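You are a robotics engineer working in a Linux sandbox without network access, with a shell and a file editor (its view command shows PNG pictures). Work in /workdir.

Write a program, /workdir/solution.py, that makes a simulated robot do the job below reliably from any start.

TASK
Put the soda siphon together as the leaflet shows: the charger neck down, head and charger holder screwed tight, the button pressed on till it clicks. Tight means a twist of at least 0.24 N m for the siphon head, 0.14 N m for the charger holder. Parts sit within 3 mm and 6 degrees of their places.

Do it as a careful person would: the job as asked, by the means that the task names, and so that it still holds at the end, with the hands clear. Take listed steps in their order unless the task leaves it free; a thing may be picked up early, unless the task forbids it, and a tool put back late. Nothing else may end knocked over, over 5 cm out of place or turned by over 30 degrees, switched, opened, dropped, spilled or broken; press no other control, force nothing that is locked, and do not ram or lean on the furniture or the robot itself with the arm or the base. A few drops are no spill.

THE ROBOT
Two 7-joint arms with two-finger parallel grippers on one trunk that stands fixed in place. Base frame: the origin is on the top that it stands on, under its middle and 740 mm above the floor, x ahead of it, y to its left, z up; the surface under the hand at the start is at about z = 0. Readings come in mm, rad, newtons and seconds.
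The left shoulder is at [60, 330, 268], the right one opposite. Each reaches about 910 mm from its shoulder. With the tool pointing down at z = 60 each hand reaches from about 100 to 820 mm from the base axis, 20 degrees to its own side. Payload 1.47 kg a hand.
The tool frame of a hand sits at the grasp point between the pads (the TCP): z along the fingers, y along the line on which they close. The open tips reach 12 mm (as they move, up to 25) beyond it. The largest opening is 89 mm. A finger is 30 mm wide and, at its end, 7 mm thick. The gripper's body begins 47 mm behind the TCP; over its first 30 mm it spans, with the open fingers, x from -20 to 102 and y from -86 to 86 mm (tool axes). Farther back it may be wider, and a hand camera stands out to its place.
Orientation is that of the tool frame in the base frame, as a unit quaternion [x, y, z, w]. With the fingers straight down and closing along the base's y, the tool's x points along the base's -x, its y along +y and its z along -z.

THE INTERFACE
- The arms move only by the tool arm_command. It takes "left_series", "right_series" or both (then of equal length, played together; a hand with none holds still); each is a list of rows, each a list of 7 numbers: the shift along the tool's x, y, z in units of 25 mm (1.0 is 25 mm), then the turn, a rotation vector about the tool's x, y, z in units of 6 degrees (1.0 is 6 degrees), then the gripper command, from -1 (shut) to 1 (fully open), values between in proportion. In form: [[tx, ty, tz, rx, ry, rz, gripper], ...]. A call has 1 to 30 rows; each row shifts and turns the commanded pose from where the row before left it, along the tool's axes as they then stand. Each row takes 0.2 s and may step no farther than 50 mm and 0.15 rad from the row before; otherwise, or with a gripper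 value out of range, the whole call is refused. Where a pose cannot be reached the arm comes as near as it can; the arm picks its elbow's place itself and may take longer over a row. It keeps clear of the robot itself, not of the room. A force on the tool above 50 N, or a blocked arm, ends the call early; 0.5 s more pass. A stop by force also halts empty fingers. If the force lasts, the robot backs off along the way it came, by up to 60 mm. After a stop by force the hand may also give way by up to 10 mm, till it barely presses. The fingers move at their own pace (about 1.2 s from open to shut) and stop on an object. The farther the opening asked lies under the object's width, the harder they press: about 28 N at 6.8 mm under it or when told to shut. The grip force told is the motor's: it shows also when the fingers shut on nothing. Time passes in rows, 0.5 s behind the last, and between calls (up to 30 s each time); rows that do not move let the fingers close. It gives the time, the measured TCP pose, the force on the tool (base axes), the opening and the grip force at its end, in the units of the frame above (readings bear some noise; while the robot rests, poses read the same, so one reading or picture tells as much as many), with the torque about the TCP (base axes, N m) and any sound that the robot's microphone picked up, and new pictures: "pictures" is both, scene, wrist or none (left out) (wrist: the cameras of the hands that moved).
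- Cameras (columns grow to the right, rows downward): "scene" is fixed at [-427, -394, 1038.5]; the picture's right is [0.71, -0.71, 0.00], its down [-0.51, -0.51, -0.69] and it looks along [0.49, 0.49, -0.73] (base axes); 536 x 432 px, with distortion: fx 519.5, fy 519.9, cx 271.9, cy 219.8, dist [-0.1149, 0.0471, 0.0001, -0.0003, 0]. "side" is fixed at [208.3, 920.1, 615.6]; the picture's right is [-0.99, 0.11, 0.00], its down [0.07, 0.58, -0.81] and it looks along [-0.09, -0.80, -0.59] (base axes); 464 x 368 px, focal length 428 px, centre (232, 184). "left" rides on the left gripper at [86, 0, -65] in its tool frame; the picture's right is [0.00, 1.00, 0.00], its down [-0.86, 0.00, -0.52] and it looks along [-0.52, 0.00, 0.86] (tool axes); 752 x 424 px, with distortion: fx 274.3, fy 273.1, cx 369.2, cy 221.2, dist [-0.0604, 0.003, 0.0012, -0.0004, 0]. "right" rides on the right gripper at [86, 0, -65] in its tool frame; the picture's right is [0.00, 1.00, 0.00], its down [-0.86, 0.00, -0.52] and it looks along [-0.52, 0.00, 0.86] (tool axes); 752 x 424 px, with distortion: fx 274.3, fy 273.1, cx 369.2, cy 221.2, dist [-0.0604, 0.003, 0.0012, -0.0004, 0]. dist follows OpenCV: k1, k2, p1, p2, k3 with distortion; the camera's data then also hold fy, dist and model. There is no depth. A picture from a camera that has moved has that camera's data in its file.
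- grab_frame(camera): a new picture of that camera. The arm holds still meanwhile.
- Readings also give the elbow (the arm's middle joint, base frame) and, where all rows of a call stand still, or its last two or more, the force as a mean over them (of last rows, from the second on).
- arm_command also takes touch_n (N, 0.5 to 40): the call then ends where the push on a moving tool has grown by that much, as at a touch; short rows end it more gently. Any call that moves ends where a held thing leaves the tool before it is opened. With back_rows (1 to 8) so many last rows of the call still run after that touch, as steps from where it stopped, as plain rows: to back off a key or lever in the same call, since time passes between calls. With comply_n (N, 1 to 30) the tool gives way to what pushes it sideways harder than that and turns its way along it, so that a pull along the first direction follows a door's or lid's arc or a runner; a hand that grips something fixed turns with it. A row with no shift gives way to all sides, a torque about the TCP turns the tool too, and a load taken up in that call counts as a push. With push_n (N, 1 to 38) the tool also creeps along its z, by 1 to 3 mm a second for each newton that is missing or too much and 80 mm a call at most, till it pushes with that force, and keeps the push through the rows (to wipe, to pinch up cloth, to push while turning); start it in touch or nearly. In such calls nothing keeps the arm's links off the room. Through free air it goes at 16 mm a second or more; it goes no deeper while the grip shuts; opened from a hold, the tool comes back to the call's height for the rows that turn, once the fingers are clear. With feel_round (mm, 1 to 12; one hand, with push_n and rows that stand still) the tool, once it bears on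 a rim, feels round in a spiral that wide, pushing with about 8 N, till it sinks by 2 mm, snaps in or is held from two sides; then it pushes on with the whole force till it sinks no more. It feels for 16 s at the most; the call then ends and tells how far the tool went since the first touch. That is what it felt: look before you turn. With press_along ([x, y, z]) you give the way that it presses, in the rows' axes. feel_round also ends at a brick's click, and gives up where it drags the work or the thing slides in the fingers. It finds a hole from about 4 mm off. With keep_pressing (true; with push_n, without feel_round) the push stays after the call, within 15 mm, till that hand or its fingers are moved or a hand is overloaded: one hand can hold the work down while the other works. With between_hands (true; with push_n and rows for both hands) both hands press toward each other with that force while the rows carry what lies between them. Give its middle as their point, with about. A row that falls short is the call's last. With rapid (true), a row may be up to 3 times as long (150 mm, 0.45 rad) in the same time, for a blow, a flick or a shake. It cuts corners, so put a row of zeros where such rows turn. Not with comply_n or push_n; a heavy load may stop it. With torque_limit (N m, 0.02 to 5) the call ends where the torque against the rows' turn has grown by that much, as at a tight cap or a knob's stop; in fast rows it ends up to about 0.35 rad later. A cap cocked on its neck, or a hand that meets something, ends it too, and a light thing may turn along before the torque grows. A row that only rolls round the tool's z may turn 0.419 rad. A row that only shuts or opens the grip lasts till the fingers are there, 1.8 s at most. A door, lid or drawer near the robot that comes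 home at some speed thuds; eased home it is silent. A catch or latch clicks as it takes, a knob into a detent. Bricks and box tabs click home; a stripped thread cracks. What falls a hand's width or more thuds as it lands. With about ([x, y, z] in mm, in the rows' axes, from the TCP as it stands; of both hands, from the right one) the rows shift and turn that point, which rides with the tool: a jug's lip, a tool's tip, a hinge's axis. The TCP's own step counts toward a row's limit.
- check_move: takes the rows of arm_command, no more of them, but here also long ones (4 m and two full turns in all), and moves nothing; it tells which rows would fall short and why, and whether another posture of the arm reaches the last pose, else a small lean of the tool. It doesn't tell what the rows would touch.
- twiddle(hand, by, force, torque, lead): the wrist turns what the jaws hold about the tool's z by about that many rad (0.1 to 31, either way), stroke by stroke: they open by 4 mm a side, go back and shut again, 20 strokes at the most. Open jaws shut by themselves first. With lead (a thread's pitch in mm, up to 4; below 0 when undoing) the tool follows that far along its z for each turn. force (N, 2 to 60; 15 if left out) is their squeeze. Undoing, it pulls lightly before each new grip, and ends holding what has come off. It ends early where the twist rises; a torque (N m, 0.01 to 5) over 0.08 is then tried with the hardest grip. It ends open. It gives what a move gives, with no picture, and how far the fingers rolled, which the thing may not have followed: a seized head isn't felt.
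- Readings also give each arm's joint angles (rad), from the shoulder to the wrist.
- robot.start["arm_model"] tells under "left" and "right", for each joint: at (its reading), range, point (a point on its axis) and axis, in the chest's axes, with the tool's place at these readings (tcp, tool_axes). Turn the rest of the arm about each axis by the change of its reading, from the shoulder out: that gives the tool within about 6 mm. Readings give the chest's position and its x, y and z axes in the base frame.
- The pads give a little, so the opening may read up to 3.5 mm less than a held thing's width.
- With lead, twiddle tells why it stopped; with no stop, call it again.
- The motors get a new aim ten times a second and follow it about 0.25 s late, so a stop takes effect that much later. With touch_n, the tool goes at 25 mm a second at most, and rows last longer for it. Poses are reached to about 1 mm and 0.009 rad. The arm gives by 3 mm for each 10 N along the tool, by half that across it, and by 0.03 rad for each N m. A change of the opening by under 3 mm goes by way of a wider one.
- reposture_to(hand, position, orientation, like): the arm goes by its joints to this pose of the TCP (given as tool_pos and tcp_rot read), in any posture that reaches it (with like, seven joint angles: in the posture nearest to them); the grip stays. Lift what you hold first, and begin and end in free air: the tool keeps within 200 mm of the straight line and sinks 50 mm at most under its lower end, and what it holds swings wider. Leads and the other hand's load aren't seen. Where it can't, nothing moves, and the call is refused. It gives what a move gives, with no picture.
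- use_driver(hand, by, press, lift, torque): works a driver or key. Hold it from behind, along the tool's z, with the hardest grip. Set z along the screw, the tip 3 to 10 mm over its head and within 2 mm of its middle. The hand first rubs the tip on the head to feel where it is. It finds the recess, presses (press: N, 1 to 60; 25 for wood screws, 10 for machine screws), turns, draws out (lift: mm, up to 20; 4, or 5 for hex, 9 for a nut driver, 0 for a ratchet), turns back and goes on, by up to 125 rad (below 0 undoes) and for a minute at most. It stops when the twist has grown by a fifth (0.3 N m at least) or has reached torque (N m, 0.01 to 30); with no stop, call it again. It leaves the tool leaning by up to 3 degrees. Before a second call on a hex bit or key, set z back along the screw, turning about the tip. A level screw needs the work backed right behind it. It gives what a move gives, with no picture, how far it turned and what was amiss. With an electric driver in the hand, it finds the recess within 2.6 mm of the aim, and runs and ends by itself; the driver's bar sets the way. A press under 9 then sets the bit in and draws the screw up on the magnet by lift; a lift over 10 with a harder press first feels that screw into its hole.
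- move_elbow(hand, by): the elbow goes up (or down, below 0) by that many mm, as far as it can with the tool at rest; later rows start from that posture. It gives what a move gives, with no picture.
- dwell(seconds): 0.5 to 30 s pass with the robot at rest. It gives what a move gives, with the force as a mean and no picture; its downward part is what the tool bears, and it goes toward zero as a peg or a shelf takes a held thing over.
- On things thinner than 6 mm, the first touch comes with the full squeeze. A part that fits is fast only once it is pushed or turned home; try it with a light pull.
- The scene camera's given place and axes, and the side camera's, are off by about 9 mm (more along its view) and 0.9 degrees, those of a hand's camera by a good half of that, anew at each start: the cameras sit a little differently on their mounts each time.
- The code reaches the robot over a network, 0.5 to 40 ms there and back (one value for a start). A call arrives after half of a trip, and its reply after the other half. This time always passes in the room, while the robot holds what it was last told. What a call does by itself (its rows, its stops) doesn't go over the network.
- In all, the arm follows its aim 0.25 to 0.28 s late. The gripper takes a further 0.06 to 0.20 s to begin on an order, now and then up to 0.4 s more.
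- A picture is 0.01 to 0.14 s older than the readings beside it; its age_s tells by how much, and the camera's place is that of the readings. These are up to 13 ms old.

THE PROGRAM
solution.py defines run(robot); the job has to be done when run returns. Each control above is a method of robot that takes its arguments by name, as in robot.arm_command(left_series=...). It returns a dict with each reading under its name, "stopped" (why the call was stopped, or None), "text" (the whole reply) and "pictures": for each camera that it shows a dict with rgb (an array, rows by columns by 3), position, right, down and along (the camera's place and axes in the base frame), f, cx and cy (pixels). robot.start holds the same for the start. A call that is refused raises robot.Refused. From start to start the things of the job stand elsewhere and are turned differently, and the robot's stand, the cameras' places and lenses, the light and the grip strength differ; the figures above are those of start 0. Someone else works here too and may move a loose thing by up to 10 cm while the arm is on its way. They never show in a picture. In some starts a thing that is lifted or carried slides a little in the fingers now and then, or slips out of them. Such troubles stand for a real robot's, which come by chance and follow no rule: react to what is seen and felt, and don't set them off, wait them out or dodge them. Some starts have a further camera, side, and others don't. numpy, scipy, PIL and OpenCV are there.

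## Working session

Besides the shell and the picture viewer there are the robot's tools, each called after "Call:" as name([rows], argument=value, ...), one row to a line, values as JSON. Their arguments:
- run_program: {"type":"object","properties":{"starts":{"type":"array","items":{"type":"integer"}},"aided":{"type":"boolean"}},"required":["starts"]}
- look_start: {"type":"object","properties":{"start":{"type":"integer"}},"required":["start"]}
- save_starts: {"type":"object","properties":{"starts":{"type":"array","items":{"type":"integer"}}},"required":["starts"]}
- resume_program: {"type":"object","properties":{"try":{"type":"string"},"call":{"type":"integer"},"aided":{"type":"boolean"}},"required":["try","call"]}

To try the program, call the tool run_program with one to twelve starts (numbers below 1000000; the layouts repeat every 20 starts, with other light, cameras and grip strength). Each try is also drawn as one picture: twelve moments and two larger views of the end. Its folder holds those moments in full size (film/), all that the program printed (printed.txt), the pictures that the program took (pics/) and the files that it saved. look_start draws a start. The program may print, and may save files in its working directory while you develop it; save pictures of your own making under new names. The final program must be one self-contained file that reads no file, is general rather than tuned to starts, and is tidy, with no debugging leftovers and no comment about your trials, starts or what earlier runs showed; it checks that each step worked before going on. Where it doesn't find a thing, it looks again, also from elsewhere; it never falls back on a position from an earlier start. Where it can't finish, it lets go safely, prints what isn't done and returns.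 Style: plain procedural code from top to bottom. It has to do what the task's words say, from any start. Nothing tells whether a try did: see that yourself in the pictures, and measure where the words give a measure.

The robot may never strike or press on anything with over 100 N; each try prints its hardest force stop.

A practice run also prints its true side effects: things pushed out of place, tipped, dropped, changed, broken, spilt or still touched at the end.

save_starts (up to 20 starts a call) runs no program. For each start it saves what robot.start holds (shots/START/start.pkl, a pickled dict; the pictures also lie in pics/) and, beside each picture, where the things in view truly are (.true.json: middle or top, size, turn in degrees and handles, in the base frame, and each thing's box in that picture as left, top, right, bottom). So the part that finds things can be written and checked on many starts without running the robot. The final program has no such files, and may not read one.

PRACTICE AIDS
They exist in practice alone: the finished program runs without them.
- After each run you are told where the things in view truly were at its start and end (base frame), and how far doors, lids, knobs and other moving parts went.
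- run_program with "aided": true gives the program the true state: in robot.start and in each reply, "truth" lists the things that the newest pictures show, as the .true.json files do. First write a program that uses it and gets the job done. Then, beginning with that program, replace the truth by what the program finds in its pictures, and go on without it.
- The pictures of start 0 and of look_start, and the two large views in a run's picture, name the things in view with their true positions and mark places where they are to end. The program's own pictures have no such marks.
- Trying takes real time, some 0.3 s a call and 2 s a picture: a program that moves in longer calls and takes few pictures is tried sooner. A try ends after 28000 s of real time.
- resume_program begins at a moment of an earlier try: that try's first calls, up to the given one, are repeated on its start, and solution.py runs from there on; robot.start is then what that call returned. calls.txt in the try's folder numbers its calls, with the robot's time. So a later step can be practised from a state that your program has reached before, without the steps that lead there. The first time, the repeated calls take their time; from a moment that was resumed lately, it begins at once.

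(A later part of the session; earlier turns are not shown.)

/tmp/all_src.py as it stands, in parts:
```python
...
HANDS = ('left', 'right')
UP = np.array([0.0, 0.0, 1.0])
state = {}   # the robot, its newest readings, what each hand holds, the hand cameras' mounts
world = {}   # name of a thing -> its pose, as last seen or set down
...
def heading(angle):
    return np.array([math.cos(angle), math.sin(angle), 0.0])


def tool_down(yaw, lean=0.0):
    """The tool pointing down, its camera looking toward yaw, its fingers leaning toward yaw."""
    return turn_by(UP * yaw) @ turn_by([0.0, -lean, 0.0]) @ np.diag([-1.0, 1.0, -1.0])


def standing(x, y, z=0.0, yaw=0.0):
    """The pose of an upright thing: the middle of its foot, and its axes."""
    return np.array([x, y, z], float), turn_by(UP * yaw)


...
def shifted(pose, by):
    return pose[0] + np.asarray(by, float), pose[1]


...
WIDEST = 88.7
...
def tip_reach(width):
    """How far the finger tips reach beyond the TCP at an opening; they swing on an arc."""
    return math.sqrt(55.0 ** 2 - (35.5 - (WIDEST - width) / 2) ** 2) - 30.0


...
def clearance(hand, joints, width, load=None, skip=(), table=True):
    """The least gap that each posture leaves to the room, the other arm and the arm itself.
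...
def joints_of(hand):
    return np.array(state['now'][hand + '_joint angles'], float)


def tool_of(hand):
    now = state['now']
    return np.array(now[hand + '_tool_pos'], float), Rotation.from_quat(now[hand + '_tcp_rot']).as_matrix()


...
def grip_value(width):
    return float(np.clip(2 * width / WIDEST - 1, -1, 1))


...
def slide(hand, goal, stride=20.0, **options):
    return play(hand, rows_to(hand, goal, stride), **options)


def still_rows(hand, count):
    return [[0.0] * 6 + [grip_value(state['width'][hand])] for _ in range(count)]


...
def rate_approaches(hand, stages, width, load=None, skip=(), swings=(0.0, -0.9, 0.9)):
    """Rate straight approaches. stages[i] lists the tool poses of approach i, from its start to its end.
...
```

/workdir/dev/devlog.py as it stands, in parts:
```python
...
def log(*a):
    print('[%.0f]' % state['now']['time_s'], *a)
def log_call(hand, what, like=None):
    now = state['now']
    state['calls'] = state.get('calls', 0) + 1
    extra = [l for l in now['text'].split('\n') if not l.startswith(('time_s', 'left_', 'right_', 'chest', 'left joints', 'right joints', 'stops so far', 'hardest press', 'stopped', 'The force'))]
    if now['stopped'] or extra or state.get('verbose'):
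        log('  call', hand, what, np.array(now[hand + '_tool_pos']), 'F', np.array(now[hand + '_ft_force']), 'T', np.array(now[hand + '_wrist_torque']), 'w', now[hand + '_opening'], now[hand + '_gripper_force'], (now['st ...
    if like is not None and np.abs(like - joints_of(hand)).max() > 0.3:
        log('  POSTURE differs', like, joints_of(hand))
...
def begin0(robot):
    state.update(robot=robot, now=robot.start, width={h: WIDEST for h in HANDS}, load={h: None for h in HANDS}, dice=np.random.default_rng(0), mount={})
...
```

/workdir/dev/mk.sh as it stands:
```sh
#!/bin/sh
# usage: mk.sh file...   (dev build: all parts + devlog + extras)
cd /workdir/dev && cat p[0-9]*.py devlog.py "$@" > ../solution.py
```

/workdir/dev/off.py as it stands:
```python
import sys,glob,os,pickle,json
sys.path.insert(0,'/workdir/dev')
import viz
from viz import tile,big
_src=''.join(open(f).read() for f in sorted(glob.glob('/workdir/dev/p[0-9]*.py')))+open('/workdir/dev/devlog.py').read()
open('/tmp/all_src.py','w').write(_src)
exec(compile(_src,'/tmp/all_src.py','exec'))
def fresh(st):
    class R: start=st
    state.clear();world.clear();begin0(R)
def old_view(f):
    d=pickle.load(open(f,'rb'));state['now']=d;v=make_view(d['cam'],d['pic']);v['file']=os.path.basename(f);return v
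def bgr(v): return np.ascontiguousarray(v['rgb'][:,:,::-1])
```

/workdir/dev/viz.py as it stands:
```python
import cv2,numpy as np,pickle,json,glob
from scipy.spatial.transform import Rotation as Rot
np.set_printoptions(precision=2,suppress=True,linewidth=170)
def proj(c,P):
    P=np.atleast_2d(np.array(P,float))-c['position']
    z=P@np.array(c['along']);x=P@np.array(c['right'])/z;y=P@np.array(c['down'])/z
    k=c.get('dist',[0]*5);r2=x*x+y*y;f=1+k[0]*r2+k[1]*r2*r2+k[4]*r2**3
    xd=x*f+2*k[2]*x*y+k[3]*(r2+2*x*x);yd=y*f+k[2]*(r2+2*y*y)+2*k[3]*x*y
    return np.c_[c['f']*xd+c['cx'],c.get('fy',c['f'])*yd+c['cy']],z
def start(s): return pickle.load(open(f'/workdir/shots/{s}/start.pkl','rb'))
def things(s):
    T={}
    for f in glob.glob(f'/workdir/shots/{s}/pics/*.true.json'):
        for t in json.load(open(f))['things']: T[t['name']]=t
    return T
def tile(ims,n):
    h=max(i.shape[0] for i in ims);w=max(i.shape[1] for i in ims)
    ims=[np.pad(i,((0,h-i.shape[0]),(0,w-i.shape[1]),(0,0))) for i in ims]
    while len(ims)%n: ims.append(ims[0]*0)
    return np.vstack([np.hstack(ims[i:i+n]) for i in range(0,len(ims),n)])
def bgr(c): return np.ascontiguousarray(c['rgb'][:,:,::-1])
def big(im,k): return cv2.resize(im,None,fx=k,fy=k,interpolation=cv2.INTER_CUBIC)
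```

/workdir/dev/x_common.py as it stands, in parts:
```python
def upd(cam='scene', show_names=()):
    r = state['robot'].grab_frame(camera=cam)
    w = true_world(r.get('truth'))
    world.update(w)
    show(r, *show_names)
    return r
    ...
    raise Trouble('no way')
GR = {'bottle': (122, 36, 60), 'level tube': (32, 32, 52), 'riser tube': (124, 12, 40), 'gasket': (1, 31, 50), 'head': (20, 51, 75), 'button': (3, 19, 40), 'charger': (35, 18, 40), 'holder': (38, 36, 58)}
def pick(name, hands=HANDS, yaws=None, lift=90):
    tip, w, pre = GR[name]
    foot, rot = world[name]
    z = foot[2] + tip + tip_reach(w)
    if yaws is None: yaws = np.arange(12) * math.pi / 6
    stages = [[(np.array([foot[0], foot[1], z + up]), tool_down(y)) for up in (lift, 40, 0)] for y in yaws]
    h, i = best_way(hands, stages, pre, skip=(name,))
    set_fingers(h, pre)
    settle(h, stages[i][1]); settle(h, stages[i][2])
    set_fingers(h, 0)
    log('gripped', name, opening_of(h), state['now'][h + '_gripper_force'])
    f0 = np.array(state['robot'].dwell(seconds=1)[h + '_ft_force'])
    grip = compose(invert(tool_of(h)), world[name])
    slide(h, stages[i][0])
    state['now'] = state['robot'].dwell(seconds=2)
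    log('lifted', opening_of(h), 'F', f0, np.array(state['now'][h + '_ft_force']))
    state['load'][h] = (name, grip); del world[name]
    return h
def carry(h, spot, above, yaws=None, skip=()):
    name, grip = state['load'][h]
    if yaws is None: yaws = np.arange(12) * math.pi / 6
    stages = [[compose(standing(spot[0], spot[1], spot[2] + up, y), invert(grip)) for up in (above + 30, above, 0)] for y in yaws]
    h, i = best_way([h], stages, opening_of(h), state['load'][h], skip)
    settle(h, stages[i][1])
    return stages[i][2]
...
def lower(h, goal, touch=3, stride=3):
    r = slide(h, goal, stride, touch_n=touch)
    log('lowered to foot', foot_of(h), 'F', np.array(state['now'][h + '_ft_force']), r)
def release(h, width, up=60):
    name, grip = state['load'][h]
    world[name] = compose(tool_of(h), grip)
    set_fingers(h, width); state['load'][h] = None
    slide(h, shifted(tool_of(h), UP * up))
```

View /workdir/runs/007_start16/film.png

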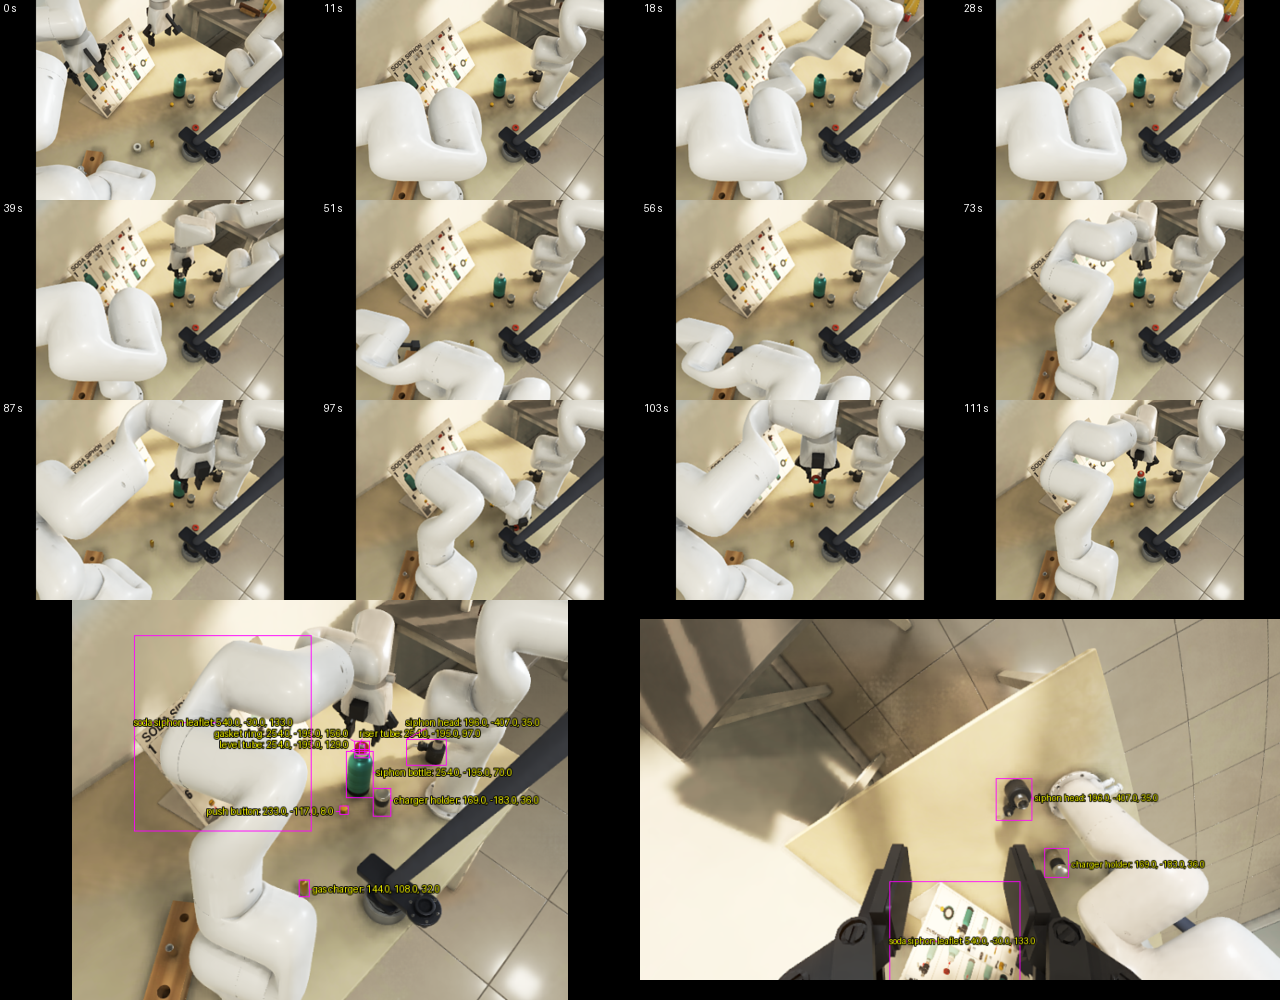

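```bash
cd /workdir && cat > dev/x_exp2.py <<'E'
def known16():
    world.update({'bottle': standing(254, -195), 'head': standing(196 - 27.5 * math.cos(.506), -407 - 27.5 * math.sin(.506), 0, .506), 'charger': standing(144, 108), 'button': standing(233, -117), 'holder': standing(169, -183),
      'leaflet': standing(540, -30, 0, math.radians(-78)), 'rack': standing(226, 390, 0, math.radians(-52))})
def run(robot):
    begin0(robot); known16()
    state['width']['left'] = 50
    slide('left', shifted(tool_of('left'), 80 * UP))
    site = np.array([254., -195, 0])
    world['riser tube'] = standing(254, -195, 29)
    h = pick('head', yaws=.506 + np.array([0, math.pi, .4, -.4, .4 + math.pi, math.pi - .4]), lift=60); upd(h, ['head'])
    g = carry(h, site + UP * 130, 45, skip=('bottle', 'riser tube')); upd(h, ['head', 'bottle'])
    state['verbose'] = True
    lower(h, shifted(g, -15 * UP)); upd(h, ['head', 'bottle']); upd('side'); upd('scene')
    log(state['load'][h], joints_of(h))
    state['now'] = robot.dwell(seconds=1); log_call(h, 'dwell')
E
dev/mk.sh x_common.py x_exp2.py
```

```text
(no output)
```

Call:
resume_program(try="007_start16", call=84, aided=true)

```text
start 16: the program crashed; ended at 111 s after 1 calls; force stops 0; side effects: none; picture: runs/008_start16/film.png
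truly, at the start (base frame, mm): siphon bottle middle [254.0, -195.0, 70.0], turned -139.0 degrees; level tube middle [178.0, 162.0, 21.0], turned 145.0 degrees; riser tube middle [226.0, 390.0, 74.0], turned -52.0 degrees; gasket ring middle [66.0, -99.0, 4.0], turned -109.0 degrees; gas charger middle [144.0, 108.0, 32.0], turned -70.0 degrees; siphon head middle [196.0, -407.0, 35.0], turned 29.0 degrees; push button middle [233.0, -117.0, 8.0], turned -48.0 degrees; charger holder middle [169.0, -183.0, 36.0], turned -102.0 degrees; soda siphon leaflet middle [540.0, -30.0, 133.0], turned -78.0 degrees; tube holder middle [226.0, 390.0, 38.0], turned -52.0 degrees
truly, at the end (base frame, mm): siphon bottle middle [254.0, -195.0, 70.0], turned -139.0 degrees; level tube middle [254.0, -194.0, 129.0], turned 60.0 degrees; riser tube middle [253.0, -195.0, 97.0], turned -149.0 degrees; gasket ring middle [254.0, -196.0, 156.0], turned -151.0 degrees; gas charger middle [144.0, 108.0, 32.0], turned -70.0 degrees; siphon head middle [196.0, -407.0, 35.0], turned 29.0 degrees; push button middle [233.0, -117.0, 8.0], turned -48.0 degrees; charger holder middle [169.0, -183.0, 36.0], turned -102.0 degrees; soda siphon leaflet middle [540.0, -30.0, 133.0], turned -78.0 degrees
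Traceback (most recent call last):
  File "solution.py", line 687, in run
    h = pick('head', yaws=.506 + np.array([0, math.pi, .4, -.4, .4 + math.pi, math.pi - .4]), lift=60); upd(h, ['head'])
  File "solution.py", line 649, in pick
    h, i = best_way(hands, stages, pre, skip=(name,))
           ~~~~~~~~^^^^^^^^^^^^^^^^^^^^^^^^^^^^^^^^^^
  File "solution.py", line 641, in best_way
    raise Trouble('no way')
<run_path>.Trouble: no way
```

```bash
cd /workdir && python3 - <<'E'
import re
s=open('dev/x_common.py').read()
s=s.replace("""'head': (20, 51, 75)""","""'head': (50, 26, 46)""")
s=s.replace("""def pick(name, hands=HANDS, yaws=None, lift=90):""","""def pick(name, hands=HANDS, yaws=None, lift=90, leans=(0,)):""")
s=s.replace("""    z = foot[2] + tip + tip_reach(w)
""","")
s=s.replace("""    stages = [[(np.array([foot[0], foot[1], z + up]), tool_down(y)) for up in (lift, 40, 0)] for y in yaws]
""","""    stages = [[(foot + UP * (tip + up + 12 * abs(math.sin(l))) - tip_reach(w) * tool_down(y, l)[:, 2], tool_down(y, l)) for up in (lift, 40, 0)] for y in yaws for l in leans]
""")
open('dev/x_common.py','w').write(s)
s=open('dev/x_exp2.py').read()
s=s.replace("""    h = pick('head', yaws=.506 + np.array([0, math.pi, .4, -.4, .4 + math.pi, math.pi - .4]), lift=60); upd(h, ['head'])
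""","""    h = pick('head', yaws=.506 + np.array([0, math.pi, .4, -.4, .4 + math.pi, math.pi - .4, .8, -.8, .8 + math.pi, math.pi - .8]), lift=60, leans=(0.15, 0.3, -0.15, -0.3, 0.45, -0.45)); upd(h, ['head'])
    g = carry(h, np.array([290., 60, 0]), 15); lower(h, shifted(g, -3 * UP)); release(h, 46); upd(h, ['head'])
    yaw = math.atan2(world['head'][1][1, 0], world['head'][1][0, 0])
    h = pick('head', hands=['right'], yaws=yaw + np.array([0, math.pi]), lift=60); upd(h, ['head'])
""")
open('dev/x_exp2.py','w').write(s)
E
dev/mk.sh x_common.py x_exp2.py
```

```text
(no output)
```

Call:
resume_program(try="007_start16", call=84, aided=true)

```text
start 16: the program crashed; ended at 157 s after 34 calls; force stops 0; side effects: siphon head is still touched; picture: runs/009_start16/film.png
truly, at the start (base frame, mm): siphon bottle middle [254.0, -195.0, 70.0], turned -139.0 degrees; level tube middle [178.0, 162.0, 21.0], turned 145.0 degrees; riser tube middle [226.0, 390.0, 74.0], turned -52.0 degrees; gasket ring middle [66.0, -99.0, 4.0], turned -109.0 degrees; gas charger middle [144.0, 108.0, 32.0], turned -70.0 degrees; siphon head middle [196.0, -407.0, 35.0], turned 29.0 degrees; push button middle [233.0, -117.0, 8.0], turned -48.0 degrees; charger holder middle [169.0, -183.0, 36.0], turned -102.0 degrees; soda siphon leaflet middle [540.0, -30.0, 133.0], turned -78.0 degrees; tube holder middle [226.0, 390.0, 38.0], turned -52.0 degrees
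truly, at the end (base frame, mm): siphon bottle middle [254.0, -195.0, 70.0], turned -139.0 degrees; level tube middle [254.0, -194.0, 129.0], turned 60.0 degrees; riser tube middle [253.0, -195.0, 97.0], turned -149.0 degrees; gasket ring middle [254.0, -196.0, 156.0], turned -151.0 degrees; gas charger middle [144.0, 108.0, 32.0], turned -70.0 degrees; siphon head middle [276.0, 84.0, 96.0], turned 120.0 degrees; push button middle [233.0, -117.0, 8.0], turned -48.0 degrees; charger holder middle [169.0, -183.0, 36.0], turned -102.0 degrees; soda siphon leaflet middle [540.0, -30.0, 133.0], turned -78.0 degrees; tube holder middle [226.0, 390.0, 38.0], turned -52.0 degrees
[119] way right 30.5 [-0.54 -0.64  0.03  2.85 -0.08  1.37 -0.19]
[125] gripped head 26.5 24.1
[130] lifted 26.5 F [ 0.2 -1.  -0.1] [-0.1 -0.8 -0.9]
[130]    truth siphon head [196.0, -407.0, 96.0] 29.0 0 [61.0, 131.0]
[135] way right 35.7 [ 1.08  0.45  0.01  1.73 -0.09  1.4  -0.17]
[140]   call right {'touch_n': 3} [292.   70.1  76.9] F [0.5 1.2 0. ] T [-0.01 -0.03 -0.02] w 26.5 23.5 stopped in row 6 (right hand): the force on the tool changed by as much as was asked; the commanded pose now l 
[140] lowered to foot [289.1   59.71   0.  ] F [0.5 1.2 0. ] stopped in row 6 (right hand): the force on the tool changed by as much as was asked; the commanded pose now lies on the row's line, as far along as the tool got
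[143]    truth siphon head [275.0, 84.0, 35.0] 120.0 0 [0.0, 70.0]
[146] way right 36.0 [ 1.04  0.07 -0.    2.25 -0.    0.83  2.09]
[152] gripped head 25.5 24.3
[157] lifted 25.5 F [ 0.3 -0.5 -0.4] [-0.9 -0.5 -0.5]
[157]    truth siphon head [276.0, 84.0, 96.0] 120.0 0 [61.0, 132.0]
Traceback (most recent call last):
  File "solution.py", line 690, in run
    g = carry(h, site + UP * 130, 45, skip=('bottle', 'riser tube')); upd(h, ['head', 'bottle'])
  File "solution.py", line 664, in carry
    h, i = best_way([h], stages, opening_of(h), state['load'][h], skip)
           ~~~~~~~~^^^^^^^^^^^^^^^^^^^^^^^^^^^^^^^^^^^^^^^^^^^^^^^^^^^^
  File "solution.py", line 641, in best_way
    raise Trouble('no way')
<run_path>.Trouble: no way
```

```bash
cd /workdir && tail -3 runs/009_start16/calls.txt && python3 - <<'E'
s=open('dev/x_common.py').read()
s=s.replace("""    world.update(w)
""","""    world.update({k: v for k, v in w.items() if not any(l and l[0] == k for l in state['load'].values())})
""")
open('dev/x_common.py','w').write(s)
s=open('dev/x_exp2.py').read()
s=s.replace("skip=('bottle', 'riser tube')","skip=('bottle', 'riser tube', 'gasket', 'level tube')")
open('dev/x_exp2.py','w').write(s)
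E
dev/mk.sh x_common.py x_exp2.py
```

```text
116 154.8 s arm_command
117 157.3 s dwell
118 157.3 s grab_frame
```

Call:
resume_program(try="007_start16", call=84, aided=true)

```text
start 16: the program ran to its end; ended at 169 s after 44 calls; force stops 0; side effects: siphon head is still touched; picture: runs/010_start16/film.png
truly, at the start (base frame, mm): siphon bottle middle [254.0, -195.0, 70.0], turned -139.0 degrees; level tube middle [178.0, 162.0, 21.0], turned 145.0 degrees; riser tube middle [226.0, 390.0, 74.0], turned -52.0 degrees; gasket ring middle [66.0, -99.0, 4.0], turned -109.0 degrees; gas charger middle [144.0, 108.0, 32.0], turned -70.0 degrees; siphon head middle [196.0, -407.0, 35.0], turned 29.0 degrees; push button middle [233.0, -117.0, 8.0], turned -48.0 degrees; charger holder middle [169.0, -183.0, 36.0], turned -102.0 degrees; soda siphon leaflet middle [540.0, -30.0, 133.0], turned -78.0 degrees; tube holder middle [226.0, 390.0, 38.0], turned -52.0 degrees
truly, at the end (base frame, mm): siphon bottle middle [253.0, -195.0, 70.0], turned -139.0 degrees; level tube middle [254.0, -194.0, 129.0], turned 60.0 degrees; riser tube middle [253.0, -195.0, 97.0], turned -149.0 degrees; gasket ring middle [254.0, -196.0, 156.0], turned -151.0 degrees; gas charger middle [144.0, 108.0, 32.0], turned -70.0 degrees; siphon head middle [277.0, -209.0, 172.0], turned -30.0 degrees; push button middle [233.0, -117.0, 8.0], turned -48.0 degrees; charger holder middle [169.0, -183.0, 36.0], turned -102.0 degrees; soda siphon leaflet middle [540.0, -30.0, 133.0], turned -78.0 degrees
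[120] way right 30.5 [-0.54 -0.64  0.03  2.85 -0.08  1.37 -0.19]
[126] gripped head 26.4 23.8
[131] lifted 26.4 F [-0.5 -0.2  0.4] [-0.1 -0.8 -0.9]
[131]    truth siphon head [196.0, -407.0, 95.0] 29.0 0 [60.0, 131.0]
[135] way right 35.7 [ 1.08  0.45  0.01  1.73 -0.09  1.4  -0.18]
[139]   call right {'touch_n': 3} [294.1  69.7  77.3] F [ 0.3 -0.5 -0.1] T [-0.03  0.   -0.02] w 26.4 24.2 stopped in row 6 (right hand): the force on the tool changed by as much as was asked; the commanded pose now l 
[139] lowered to foot [290.33  59.86  -0.02] F [ 0.3 -0.5 -0.1] stopped in row 6 (right hand): the force on the tool changed by as much as was asked; the commanded pose now lies on the row's line, as far along as the tool got
[141]    truth siphon head [277.0, 84.0, 35.0] 121.0 0 [0.0, 70.0]
[145] way right 36.0 [1.04 0.07 0.   2.24 0.   0.83 2.07]
[151] gripped head 25.5 23.9
[156] lifted 25.5 F [-1.  -0.7  0.6] [ 0.4 -0.1 -1.2]
[156]    truth siphon head [278.0, 84.0, 96.0] 121.0 0 [61.0, 132.0]
[162] way right 36.0 [ 0.61 -0.86  0.    2.58 -0.    1.43 -2.01]
[164]    truth siphon bottle [254.0, -195.0, 70.0] -139.0 0 [0.0, 140.0]
[164]    truth siphon head [277.0, -209.0, 210.0] -30.0 0 [175.0, 245.0]
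[168]   call right {'touch_n': 3} [ 253.7 -194.7  211.6] F [-0.8 -0.5  0.2] T [-0.01  0.   -0.01] w 25.5 23.7 stopped in row 15 (right hand): the force on the tool changed by as much as was asked; the commanded pose now  
[168] lowered to foot [ 254.09 -194.75  137.2 ] F [-0.8 -0.5  0.2] stopped in row 15 (right hand): the force on the tool changed by as much as was asked; the commanded pose now lies on the row's line, as far along as the tool got
[168]    truth siphon bottle [253.0, -195.0, 70.0] -139.0 0 [0.0, 140.0]
[168]    truth siphon head [277.0, -209.0, 172.0] -30.0 0 [137.0, 207.0]
[168] ('head', (array([-0.53,  0.66, 74.4 ]), array([[-1.  , -0.  ,  0.  ],
       [-0.  ,  1.  , -0.01],
       [-0.  , -0.01, -1.  ]]))) [ 0.63 -0.86 -0.02  2.77 -0.02  1.24 -1.99]
[169]   call right dwell [ 253.7 -194.6  211.7] F [-1.   0.7  0.4] T [0.   0.02 0.  ] w 25.5 23.3
```

```bash
cd /workdir && tail -2 runs/010_start16/calls.txt && cat > dev/x_exp3.py <<'E'
def roll_rows(h, angle, step=0.15):
    n = max(1, math.ceil(abs(angle) / step))
    return [[0, 0, 0, 0, 0, math.degrees(angle / n) / 6, grip_value(state['width'][h])] for _ in range(n)]
def brief(h, tag=''):
    now = state['now']
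    t = {x['name']: x for x in state['robot'].grab_frame(camera=h).get('truth') or []}
    s = ' '.join('%s %s %.0f t%s z%s' % (k[-6:], t[k]['centre'][:2], t[k]['yaw'], t[k]['tilt'], t[k]['foot_top_z'][0]) for k in state.get('watch', ('siphon bottle', 'siphon head')) if k in t)
    extra = [l for l in now['text'].split('\n') if not l.startswith(('time_s', 'left_', 'right_', 'chest', 'left joints', 'right joints', 'stops so far', 'hardest press', 'The force'))]
    log(tag, np.array(now[h + '_tool_pos']), 'q7 %.2f' % joints_of(h)[6], 'F', np.array(now[h + '_ft_force']), 'Tz', now[h + '_wrist_torque'][2], s, extra)
def cmd(h, rows, **o):
    state['now'] = state['robot'].arm_command(**{h + '_series': rows}, **o)
    return state['now']['stopped']
E
cat > dev/x_run.py <<'E'
def run(robot):
    begin0(robot); h = 'right'; state['width'][h] = 0
    cmd(h, still_rows(h, 5), push_n=8); brief(h, 'push')
    for i in range(9):
        r = cmd(h, roll_rows(h, 0.55), push_n=8, torque_limit=0.15); brief(h, i)
        if r: break
E
dev/mk.sh x_common.py x_exp3.py x_run.py
```

```text
127 167.8 s grab_frame
128 169.3 s dwell
```

Call:
resume_program(try="010_start16", call=128, aided=true)

```text
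start 16: the program ran to its end; ended at 185 s after 20 calls; force stops 0; side effects: siphon riser is still touched; picture: runs/011_start16/film.png
truly, at the start (base frame, mm): siphon bottle middle [254.0, -195.0, 70.0], turned -139.0 degrees; level tube middle [178.0, 162.0, 21.0], turned 145.0 degrees; riser tube middle [226.0, 390.0, 74.0], turned -52.0 degrees; gasket ring middle [66.0, -99.0, 4.0], turned -109.0 degrees; gas charger middle [144.0, 108.0, 32.0], turned -70.0 degrees; siphon head middle [196.0, -407.0, 35.0], turned 29.0 degrees; push button middle [233.0, -117.0, 8.0], turned -48.0 degrees; charger holder middle [169.0, -183.0, 36.0], turned -102.0 degrees; soda siphon leaflet middle [540.0, -30.0, 133.0], turned -78.0 degrees; tube holder middle [226.0, 390.0, 38.0], turned -52.0 degrees
truly, at the end (base frame, mm): siphon bottle middle [254.0, -195.0, 70.0], turned -140.0 degrees; level tube middle [254.0, -194.0, 129.0], turned 59.0 degrees; riser tube middle [255.0, -195.0, 97.0], turned -48.0 degrees; gasket ring middle [256.0, -194.0, 156.0], turned -50.0 degrees; gas charger middle [144.0, 108.0, 32.0], turned -70.0 degrees; siphon head middle [290.0, 62.0, 35.0], turned 117.0 degrees; push button middle [233.0, -117.0, 8.0], turned -48.0 degrees; charger holder middle [169.0, -183.0, 36.0], turned -102.0 degrees; soda siphon leaflet middle [540.0, -30.0, 133.0], turned -78.0 degrees
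[173] push [ 255.  -194.2  189.4] q7 -1.99 F [-1.7 -0.6  8.1] Tz 0.02 bottle [254.0, -195.0] -139 t0 z0.0 n head [290.0, 62.0] 117 t0 z0.0 []
[174] 0 [ 255.2 -193.5  189.4] q7 -1.52 F [-0.7  0.1  9.2] Tz 0.03 bottle [254.0, -195.0] -139 t0 z0.0 n head [290.0, 62.0] 117 t0 z0.0 []
[176] 1 [ 255.4 -193.6  189.4] q7 -1.06 F [-0.4 -1.2  9.7] Tz 0.04 bottle [254.0, -195.0] -139 t0 z0.0 n head [290.0, 62.0] 117 t0 z0.0 []
[177] 2 [ 255.5 -193.8  189.4] q7 -0.60 F [-0.2  0.1  8.9] Tz 0.06 bottle [254.0, -195.0] -139 t0 z0.0 n head [290.0, 62.0] 117 t0 z0.0 []
[179] 3 [ 255.3 -193.9  189.4] q7 -0.14 F [-0.7  0.7  9.1] Tz 0.05 bottle [254.0, -195.0] -140 t0 z0.0 n head [290.0, 62.0] 117 t0 z0.0 []
[180] 4 [ 255.1 -194.3  189.2] q7 0.33 F [-0.5  0.7  8.1] Tz 0.04 bottle [254.0, -195.0] -140 t0 z0.0 n head [290.0, 62.0] 117 t0 z0.0 []
[181] 5 [ 255.2 -193.9  189.2] q7 0.78 F [1.  0.7 8. ] Tz 0.04 bottle [254.0, -195.0] -140 t0 z0.0 n head [290.0, 62.0] 117 t0 z0.0 []
[183] 6 [ 255.1 -194.5  189.2] q7 1.24 F [-0.2 -0.1  8.2] Tz 0.04 bottle [254.0, -195.0] -140 t0 z0.0 n head [290.0, 62.0] 117 t0 z0.0 []
[184] 7 [ 254.6 -193.9  189.2] q7 1.71 F [0.7 1.1 7. ] Tz 0.01 bottle [254.0, -195.0] -140 t0 z0.0 n head [290.0, 62.0] 117 t0 z0.0 []
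[185] 8 [ 254.6 -194.   189.2] q7 2.18 F [0.3 0.2 8.5] Tz 0.02 bottle [254.0, -195.0] -140 t0 z0.0 n head [290.0, 62.0] 117 t0 z0.0 []
```

View /workdir/runs/011_start16/film.png

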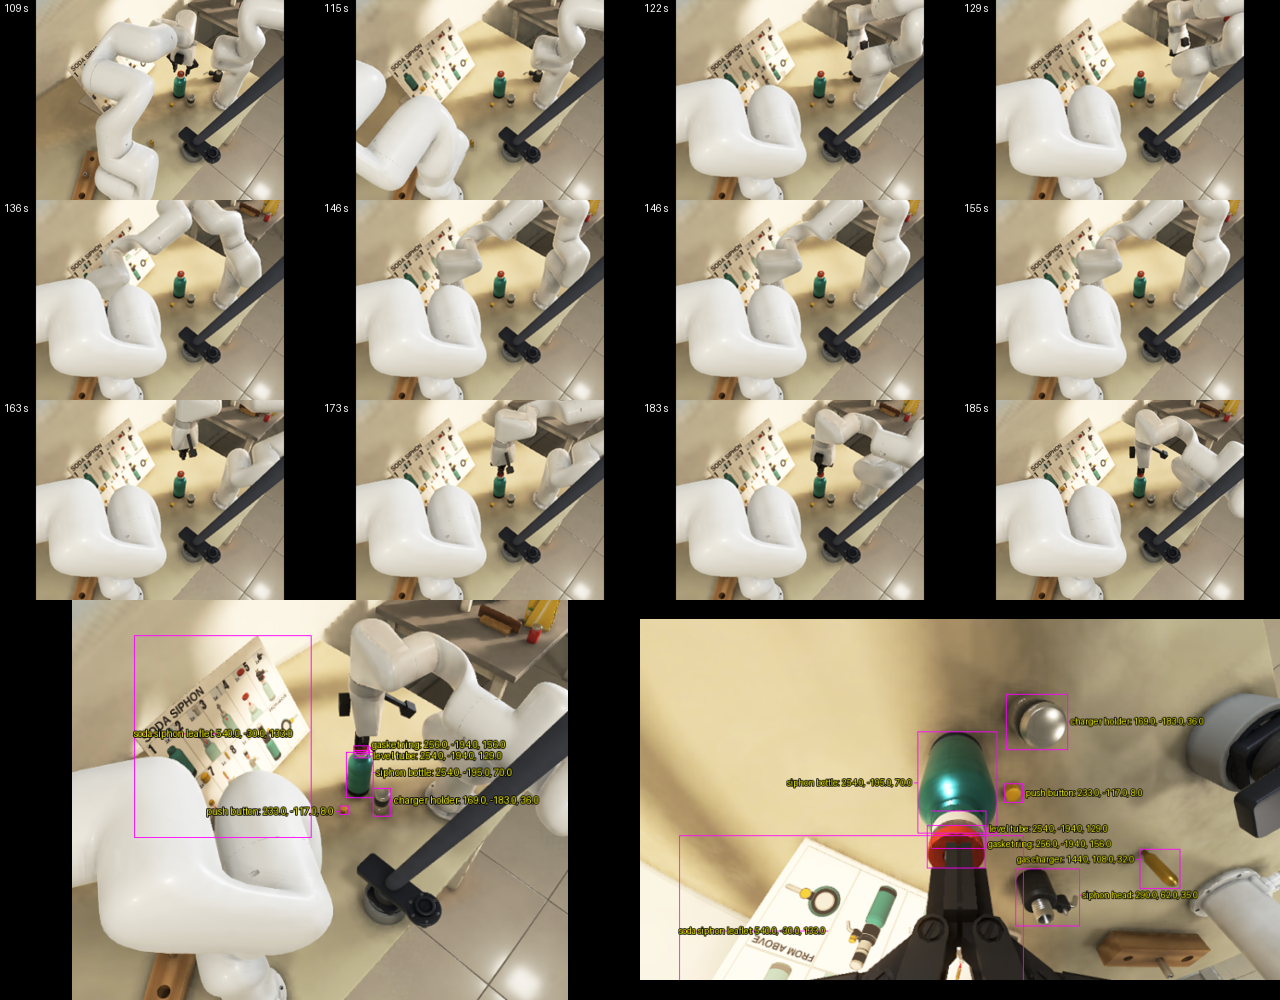

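```bash
cd /workdir && ls runs/011_start16 runs/011_start16/film; sed -n '80,135p' runs/011_start16/calls.txt | paste - <(sed -n '80,135p' runs/010_start16/calls.txt); head -5 runs/011_start16/printed.txt | cut -c1-200
```

```text
runs/011_start16:
calls.txt
film
film.png
pics
printed.txt
solution.py

runs/011_start16/film:
00_109s.png
01_115s.png
02_122s.png
03_129s.png
04_136s.png
05_146s.png
06_146s.png
07_155s.png
08_163s.png
09_173s.png
10_183s.png
11_185s.png
80 106.2 s grab_frame	80 106.2 s grab_frame
81 108.5 s arm_command	81 108.5 s arm_command
82 108.5 s grab_frame	82 108.5 s grab_frame
83 109.6 s arm_command	83 109.6 s arm_command
84 109.5 s arm_command	84 109.5 s arm_command
85 110.8 s arm_command	85 110.8 s arm_command
86 113.4 s reposture_to	86 113.4 s reposture_to
87 115.0 s reposture_to	87 115.0 s reposture_to
88 117.4 s reposture_to	88 117.4 s reposture_to
89 119.5 s reposture_to	89 119.5 s reposture_to
90 120.4 s arm_command	90 120.4 s arm_command
91 121.5 s arm_command	91 121.5 s arm_command
92 122.5 s arm_command	92 122.5 s arm_command
93 123.8 s arm_command	93 123.8 s arm_command
94 124.7 s arm_command	94 124.7 s arm_command
95 126.0 s arm_command	95 126.0 s arm_command
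96 127.6 s dwell	96 127.6 s dwell
97 128.9 s arm_command	97 128.9 s arm_command
98 131.4 s dwell	98 131.4 s dwell
99 131.4 s grab_frame	99 131.4 s grab_frame
100 133.3 s reposture_to	100 133.3 s reposture_to
101 135.7 s reposture_to	101 135.1 s reposture_to
102 137.6 s arm_command	102 136.2 s arm_command
103 138.5 s arm_command	103 137.1 s arm_command
104 140.3 s arm_command	104 139.1 s arm_command
105 141.5 s arm_command	105 140.2 s arm_command
106 142.6 s arm_command	106 141.3 s arm_command
107 142.6 s grab_frame	107 141.4 s grab_frame
108 145.9 s reposture_to	108 144.6 s reposture_to
109 146.6 s arm_command	109 145.4 s arm_command
110 147.5 s arm_command	110 146.3 s arm_command
111 148.5 s arm_command	111 147.2 s arm_command
112 149.6 s arm_command	112 148.3 s arm_command
113 150.5 s arm_command	113 149.3 s arm_command
114 151.8 s arm_command	114 150.6 s arm_command
115 153.4 s dwell	115 152.1 s dwell
116 154.7 s arm_command	116 153.4 s arm_command
117 157.2 s dwell	117 155.9 s dwell
118 157.2 s grab_frame	118 155.9 s grab_frame
119 158.0 s reposture_to	119 159.1 s reposture_to
120 163.3 s reposture_to	120 162.1 s reposture_to
121 164.4 s arm_command	121 163.2 s arm_command
122 165.3 s arm_command	122 164.1 s arm_command
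123 165.3 s grab_frame	123 164.1 s grab_frame
124 170.1 s arm_command	124 167.7 s arm_command
125 170.1 s grab_frame	125 167.7 s grab_frame
126 170.1 s grab_frame	126 167.8 s grab_frame
127 170.1 s grab_frame	127 167.8 s grab_frame
128 171.6 s dwell	128 169.3 s dwell
129 173.2 s arm_command	
130 173.2 s grab_frame	
131 174.5 s arm_command	
132 174.6 s grab_frame	
133 175.9 s arm_command	
134 175.9 s grab_frame	
135 177.2 s arm_command	
[173] push [ 255.  -194.2  189.4] q7 -1.99 F [-1.7 -0.6  8.1] Tz 0.02 bottle [254.0, -195.0] -139 t0 z0.0 n head [290.0, 62.0] 117 t0 z0.0 []
[174] 0 [ 255.2 -193.5  189.4] q7 -1.52 F [-0.7  0.1  9.2] Tz 0.03 bottle [254.0, -195.0] -139 t0 z0.0 n head [290.0, 62.0] 117 t0 z0.0 []
[176] 1 [ 255.4 -193.6  189.4] q7 -1.06 F [-0.4 -1.2  9.7] Tz 0.04 bottle [254.0, -195.0] -139 t0 z0.0 n head [290.0, 62.0] 117 t0 z0.0 []
[177] 2 [ 255.5 -193.8  189.4] q7 -0.60 F [-0.2  0.1  8.9] Tz 0.06 bottle [254.0, -195.0] -139 t0 z0.0 n head [290.0, 62.0] 117 t0 z0.0 []
[179] 3 [ 255.3 -193.9  189.4] q7 -0.14 F [-0.7  0.7  9.1] Tz 0.05 bottle [254.0, -195.0] -140 t0 z0.0 n head [290.0, 62.0] 117 t0 z0.0 []
```

```bash
cd /workdir && python3 - <<'E'
s=open('dev/x_exp2.py').read()
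s=s.replace("def run(robot):","def upto_head(robot):")
s=s[:s.index("    state['verbose'] = True")]+"    lower(h, shifted(g, -15 * UP))\n    return h\n"
open('dev/x_exp2.py','w').write(s)
E
cat > dev/x_run.py <<'E'
def run(robot):
    h = upto_head(robot)
    cmd(h, still_rows(h, 5), push_n=8); brief(h, 'push')
    for i in range(10):
        r = cmd(h, roll_rows(h, 0.55), push_n=8, torque_limit=0.15); brief(h, i)
        if r: break
E
dev/mk.sh x_common.py x_exp2.py x_exp3.py x_run.py
```

```text
(no output)
```

Call:
resume_program(try="007_start16", call=84, aided=true)

```text
start 16: the program ran to its end; ended at 181 s after 61 calls; force stops 0; side effects: siphon head is still touched; picture: runs/012_start16/film.png
truly, at the start (base frame, mm): siphon bottle middle [254.0, -195.0, 70.0], turned -139.0 degrees; level tube middle [178.0, 162.0, 21.0], turned 145.0 degrees; riser tube middle [226.0, 390.0, 74.0], turned -52.0 degrees; gasket ring middle [66.0, -99.0, 4.0], turned -109.0 degrees; gas charger middle [144.0, 108.0, 32.0], turned -70.0 degrees; siphon head middle [196.0, -407.0, 35.0], turned 29.0 degrees; push button middle [233.0, -117.0, 8.0], turned -48.0 degrees; charger holder middle [169.0, -183.0, 36.0], turned -102.0 degrees; soda siphon leaflet middle [540.0, -30.0, 133.0], turned -78.0 degrees; tube holder middle [226.0, 390.0, 38.0], turned -52.0 degrees
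truly, at the end (base frame, mm): siphon bottle middle [255.0, -193.0, 70.0], turned 179.0 degrees; level tube middle [255.0, -193.0, 129.0], turned 18.0 degrees; riser tube middle [254.0, -193.0, 97.0], turned 170.0 degrees; gasket ring middle [254.0, -194.0, 156.0], turned 167.0 degrees; gas charger middle [144.0, 108.0, 32.0], turned -70.0 degrees; siphon head middle [281.0, -200.0, 170.0], turned -16.0 degrees; push button middle [233.0, -117.0, 8.0], turned -48.0 degrees; charger holder middle [169.0, -183.0, 36.0], turned -102.0 degrees; soda siphon leaflet middle [540.0, -30.0, 133.0], turned -78.0 degrees
 way right 36.0 [ 0.61 -0.86  0.    2.57 -0.    1.44 -0.44]
[164]    truth siphon bottle [254.0, -195.0, 70.0] -139.0 0 [0.0, 140.0]
[164]    truth siphon head [240.0, -219.0, 210.0] -119.0 0 [175.0, 245.0]
[167]   call right {'touch_n': 3} [ 254.4 -193.5  212.3] F [-1.   0.2  0.7] T [-0.02  0.02 -0.03] w 25.6 24.7 stopped in row 15 (right hand): the force on the tool changed by as much as was asked; the commanded pose now  
[167] lowered to foot [ 254.29 -193.94  137.4 ] F [-1.   0.2  0.7] stopped in row 15 (right hand): the force on the tool changed by as much as was asked; the commanded pose now lies on the row's line, as far along as the tool got
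[169] push [ 254.8 -193.2  212.3] q7 -0.45 F [-0.5 -0.6  7.8] Tz 0.02 bottle [253.0, -194.0] -139 t1 z0.0 n head [241.0, -217.0] -120 t1 z137.0 []
[170] 0 [ 255.2 -192.6  211.9] q7 0.01 F [-2.2 -0.6  7.5] Tz 0.0 bottle [255.0, -193.0] -154 t0 z0.0 n head [231.0, -206.0] -151 t0 z137.0 []
[171] 1 [ 255.2 -192.4  211.6] q7 0.46 F [-0.8 -0.4  5.5] Tz 0.06 bottle [255.0, -192.0] -155 t0 z0.0 n head [227.0, -191.0] 178 t0 z137.0 []
[173] 2 [ 255.2 -192.1  211.4] q7 0.92 F [-1.3 -0.3  7.6] Tz 0.01 bottle [255.0, -192.0] -156 t0 z0.0 n head [232.0, -177.0] 146 t0 z136.0 []
[174] 3 [ 255.2 -192.   210.9] q7 1.37 F [0.3 1.5 7.6] Tz 0.06 bottle [255.0, -192.0] -159 t0 z0.0 n head [243.0, -167.0] 115 t0 z136.0 []
[175] 4 [ 254.8 -192.   210.6] q7 1.83 F [ 0.9 -0.4  7.4] Tz 0.02 bottle [255.0, -192.0] -160 t0 z0.0 n head [258.0, -165.0] 83 t0 z136.0 []
[177] 5 [ 254.7 -192.7  210.5] q7 2.28 F [-2.1 -0.3  6.2] Tz 0.0 bottle [254.0, -192.0] -164 t0 z0.0 n head [272.0, -171.0] 51 t0 z136.0 []
[178] 6 [ 254.9 -192.1  210.2] q7 2.72 F [-0.5 -0.2  6. ] Tz 0.05 bottle [255.0, -192.0] -171 t0 z0.0 n head [281.0, -183.0] 20 t0 z135.0 []
[180] 7 [ 255.4 -192.2  209.9] q7 3.08 F [-0.2 -0.2  8.6] Tz 0.07 bottle [255.0, -192.0] -179 t0 z0.0 n head [282.0, -198.0] -11 t0 z135.0 []
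[180] 8 [ 254.8 -192.4  209.9] q7 3.06 F [-1.1 -0.4  6.3] Tz 0.07 bottle [255.0, -193.0] 179 t0 z0.0 n head [281.0, -200.0] -16 t0 z135.0 ["right hand out of reach, approached as far as the arm can: row 1 (row 1: the arm would meet the robot's body; short by 0.0 mm and 0.052 rad)"]
[181] 9 [ 254.6 -192.6  209.8] q7 3.06 F [-1.1 -0.1  7.1] Tz 0.02 bottle [255.0, -193.0] 179 t0 z0.0 n head [281.0, -200.0] -16 t0 z135.0 ["right hand out of reach, approached as far as the arm can: row 1 (row 1: the arm would meet the robot's body; short by 0.0 mm and 0.14 rad)"]
```

```bash
cd /workdir && cat > /tmp/a.py <<'E'
exec(open('/workdir/dev/off.py').read())
exec(open('/workdir/dev/x_exp2.py').read())
st=viz.start(16);fresh(st);known16();del world['head']
state['now']=dict(st); state['now']['right_joint angles']=[ 0.63,-0.86,-0.02,2.77,-0.02,1.24,-1.99]
site=world['bottle'][0]
opts=[(y,l,z) for y in np.arange(24)*math.pi/12 for l,z in ((math.pi/2-0.05,62),(math.pi/2-0.18,50),(-math.pi/2+0.45,88),(-math.pi/2+0.6,72))]
stages=[[(site+UP*(z+up)-(8+b)*heading(y)*np.sign(l),tool_down(y,l)) for b,up in ((90,40),(45,0),(0,0))] for y,l,z in opts]
for r,i,j in rate_approaches('left',stages,WIDEST,skip=('bottle',))[:25]: print(round(r),np.array(opts[i]),j[-1],clearance('left',j,WIDEST,skip=('bottle',)))
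print(tool_down(0,math.pi/2))
E
python3 /tmp/a.py
```

```text
33 [ 0.52 -0.97 72.  ] [ 0.9   0.67 -0.02  1.75  1.05  1.24 -2.39] [31.71 42.75 31.68]
33 [ 0.52 -0.97 72.  ] [ 0.11  0.96  0.95  1.82  0.29  0.86 -1.96] [31.71 42.75 31.68]
33 [ 0.79 -0.97 72.  ] [ 0.94  0.55 -0.04  1.97  1.29  1.05 -2.4 ] [60.65 42.02 29.39]
32 [ 0.79 -1.12 88.  ] [ 0.91  0.57 -0.07  1.96  1.38  1.2  -2.48] [36.05 43.01 26.45]
32 [ 0.79 -0.97 72.  ] [ 0.09  0.81  0.93  2.04  0.65  0.6  -2.08] [60.65 42.02 29.39]
32 [ 0.79 -1.12 88.  ] [ 0.08  0.82  0.9   2.01  0.83  0.73 -2.25] [36.05 43.01 26.45]
31 [ 1.05 -1.12 88.  ] [ 1.04  0.46 -0.15  2.15  1.68  1.05 -2.54] [78.17 55.48 26.45]
31 [ 0.26 -0.97 72.  ] [ 0.88  0.82 -0.01  1.48  0.86  1.45 -2.4 ] [19.46 32.23 31.61]
31 [ 0.52 -0.97 72.  ] [ 1.42  0.82 -0.71  1.73  1.4   1.58 -2.49] [31.71 42.75 31.68]
30 [ 1.05 -1.12 88.  ] [ 0.19  0.62  0.8   2.15  1.4   0.64 -2.53] [78.17 55.48 26.45]
30 [ 1.05 -0.97 72.  ] [ 1.04  0.45 -0.09  2.13  1.59  0.88 -2.45] [64.45 39.21 20.39]
30 [ 0.79 -0.97 72.  ] [ 1.54  0.71 -0.76  1.96  1.57  1.39 -2.45] [60.65 42.02 29.39]
30 [ 0.79 -1.12 88.  ] [ 1.48  0.73 -0.75  1.95  1.65  1.54 -2.5 ] [36.05 43.01 26.45]
29 [ 1.05 -1.12 88.  ] [ 1.65  0.64 -0.84  2.17  1.88  1.37 -2.48] [78.17 55.48 26.45]
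29 [ 1.05 -0.97 72.  ] [ 0.15  0.67  0.91  2.16  1.2   0.42 -2.35] [64.45 39.21 20.39]
29 [ 0.26 -0.97 72.  ] [ 1.33  0.95 -0.68  1.45  1.27  1.76 -2.53] [19.46 32.23 31.61]
28 [ 1.05 -0.97 72.  ] [ 1.7   0.62 -0.83  2.14  1.79  1.22 -2.41] [64.45 39.21 20.39]
27 [ 1.31 -1.12 88.  ] [ 1.27  0.39 -0.3   2.29  2.05  0.93 -2.61] [78.25 46.75 19.07]
25 [ 1.31 -1.12 88.  ] [ 0.43  0.45  0.59  2.26  1.96  0.65 -2.75] [78.25 46.75 19.07]
24 [ 1.83 -1.12 88.  ] [ 1.55  0.72 -0.45  2.47 -0.24 -1.17  0.32] [44.38 13.97 11.69]
23 [ 1.31 -0.97 72.  ] [ 1.22  0.39 -0.19  2.24  1.95  0.73 -2.51] [64.52 40.23 14.72]
22 [ 1.31 -0.97 72.  ] [ 0.31  0.53  0.8   2.2   1.86  0.37 -2.69] [64.52 40.23 14.72]
19 [ 1.31 -1.12 88.  ] [ 2.89 -1.37 -1.73  2.38  0.71 -0.33 -2.16] [78.25 46.75 19.07]
17 [ 1.57 -1.12 88.  ] [ 1.82  0.42 -0.73  2.38  2.47  0.88 -2.6 ] [67.2  30.72 12.12]
17 [ 1.83 -0.97 72.  ] [ 1.29  0.59 -0.18  2.48 -0.24 -0.91  0.14] [40.88 10.13  4.78]
[[-0.  0.  1.]
 [ 0.  1.  0.]
 [-1.  0. -0.]]
```

```bash
cd /workdir && sed -i 's/((math.pi\/2-0.05,62),(math.pi\/2-0.18,50),(-math.pi\/2+0.45,88),(-math.pi\/2+0.6,72))/((-math.pi\/2+0.05,62),(-math.pi\/2+0.18,50),(math.pi\/2-0.45,88),(math.pi\/2-0.6,72))/' /tmp/a.py && python3 /tmp/a.py
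```

```text
24 [ 3.4   0.97 72.  ] [ 0.88  0.82 -0.01  1.48  0.86  1.45  0.75] [12.58 12.94 12.94]
24 [ 3.67  0.97 72.  ] [ 0.9   0.67 -0.02  1.75  1.05  1.24  0.75] [20.97 12.94 12.94]
24 [ 3.67  0.97 72.  ] [0.11 0.96 0.95 1.82 0.29 0.86 1.18] [20.97 12.94 12.94]
24 [ 3.93  0.97 72.  ] [ 0.94  0.55 -0.04  1.97  1.29  1.05  0.74] [40.8  12.94 12.94]
23 [ 3.93  0.97 72.  ] [0.09 0.81 0.93 2.04 0.65 0.6  1.06] [40.8  12.94 12.94]
23 [ 4.19  0.97 72.  ] [ 1.04  0.45 -0.09  2.13  1.59  0.88  0.7 ] [52.94 12.94 12.94]
22 [ 4.97  1.12 88.  ] [ 0.55  0.78  0.65  2.5  -0.03 -1.08  2.65] [51.35 11.35 11.35]
22 [ 3.93  1.12 88.  ] [ 0.91  0.57 -0.07  1.96  1.38  1.2   0.66] [36.05 11.35 11.35]
22 [ 3.4   0.97 72.  ] [ 1.33  0.95 -0.68  1.45  1.27  1.76  0.61] [12.58 12.94 12.94]
22 [ 4.19  0.97 72.  ] [0.15 0.67 0.91 2.16 1.2  0.42 0.79] [52.94 12.94 12.94]
22 [ 3.67  0.97 72.  ] [ 1.42  0.82 -0.71  1.73  1.4   1.58  0.65] [20.97 12.94 12.94]
22 [ 4.45  0.97 72.  ] [ 1.22  0.39 -0.19  2.24  1.95  0.73  0.63] [52.94 12.94 12.94]
21 [ 3.93  0.97 72.  ] [ 1.54  0.71 -0.76  1.96  1.57  1.39  0.7 ] [40.8  12.94 12.94]
21 [ 3.93  1.12 88.  ] [0.08 0.82 0.9  2.01 0.83 0.73 0.89] [36.05 11.35 11.35]
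21 [ 4.19  1.12 88.  ] [ 1.04  0.46 -0.15  2.15  1.68  1.05  0.6 ] [51.35 11.35 11.35]
20 [ 4.19  0.97 72.  ] [ 1.7   0.62 -0.83  2.14  1.79  1.22  0.73] [52.94 12.94 12.94]
20 [ 4.45  0.97 72.  ] [0.31 0.53 0.8  2.2  1.86 0.37 0.45] [52.94 12.94 12.94]
20 [ 4.19  1.12 88.  ] [0.19 0.62 0.8  2.15 1.4  0.64 0.61] [51.35 11.35 11.35]
19 [ 4.45  1.12 88.  ] [ 1.27  0.39 -0.3   2.29  2.05  0.93  0.53] [51.35 11.35 11.35]
19 [ 3.93  1.12 88.  ] [ 1.48  0.73 -0.75  1.95  1.65  1.54  0.65] [36.05 11.35 11.35]
19 [ 4.45  1.12 88.  ] [0.43 0.45 0.59 2.26 1.96 0.65 0.39] [51.35 11.35 11.35]
19 [ 4.71  1.12 88.  ] [0.88 0.33 0.21 2.34 2.46 0.68 0.27] [51.35 11.35 11.35]
19 [ 4.19  1.12 88.  ] [ 1.65  0.64 -0.84  2.17  1.88  1.37  0.66] [51.35 11.35 11.35]
17 [ 4.71  1.12 88.  ] [ 1.82  0.42 -0.73  2.38  2.47  0.88  0.55] [51.35 11.35 11.35]
17 [ 4.71  0.97 72.  ] [ 1.57  0.38 -0.44  2.29  2.36  0.63  0.57] [52.94 12.94  9.74]
[[-0.  0.  1.]
 [ 0.  1.  0.]
 [-1.  0. -0.]]
```

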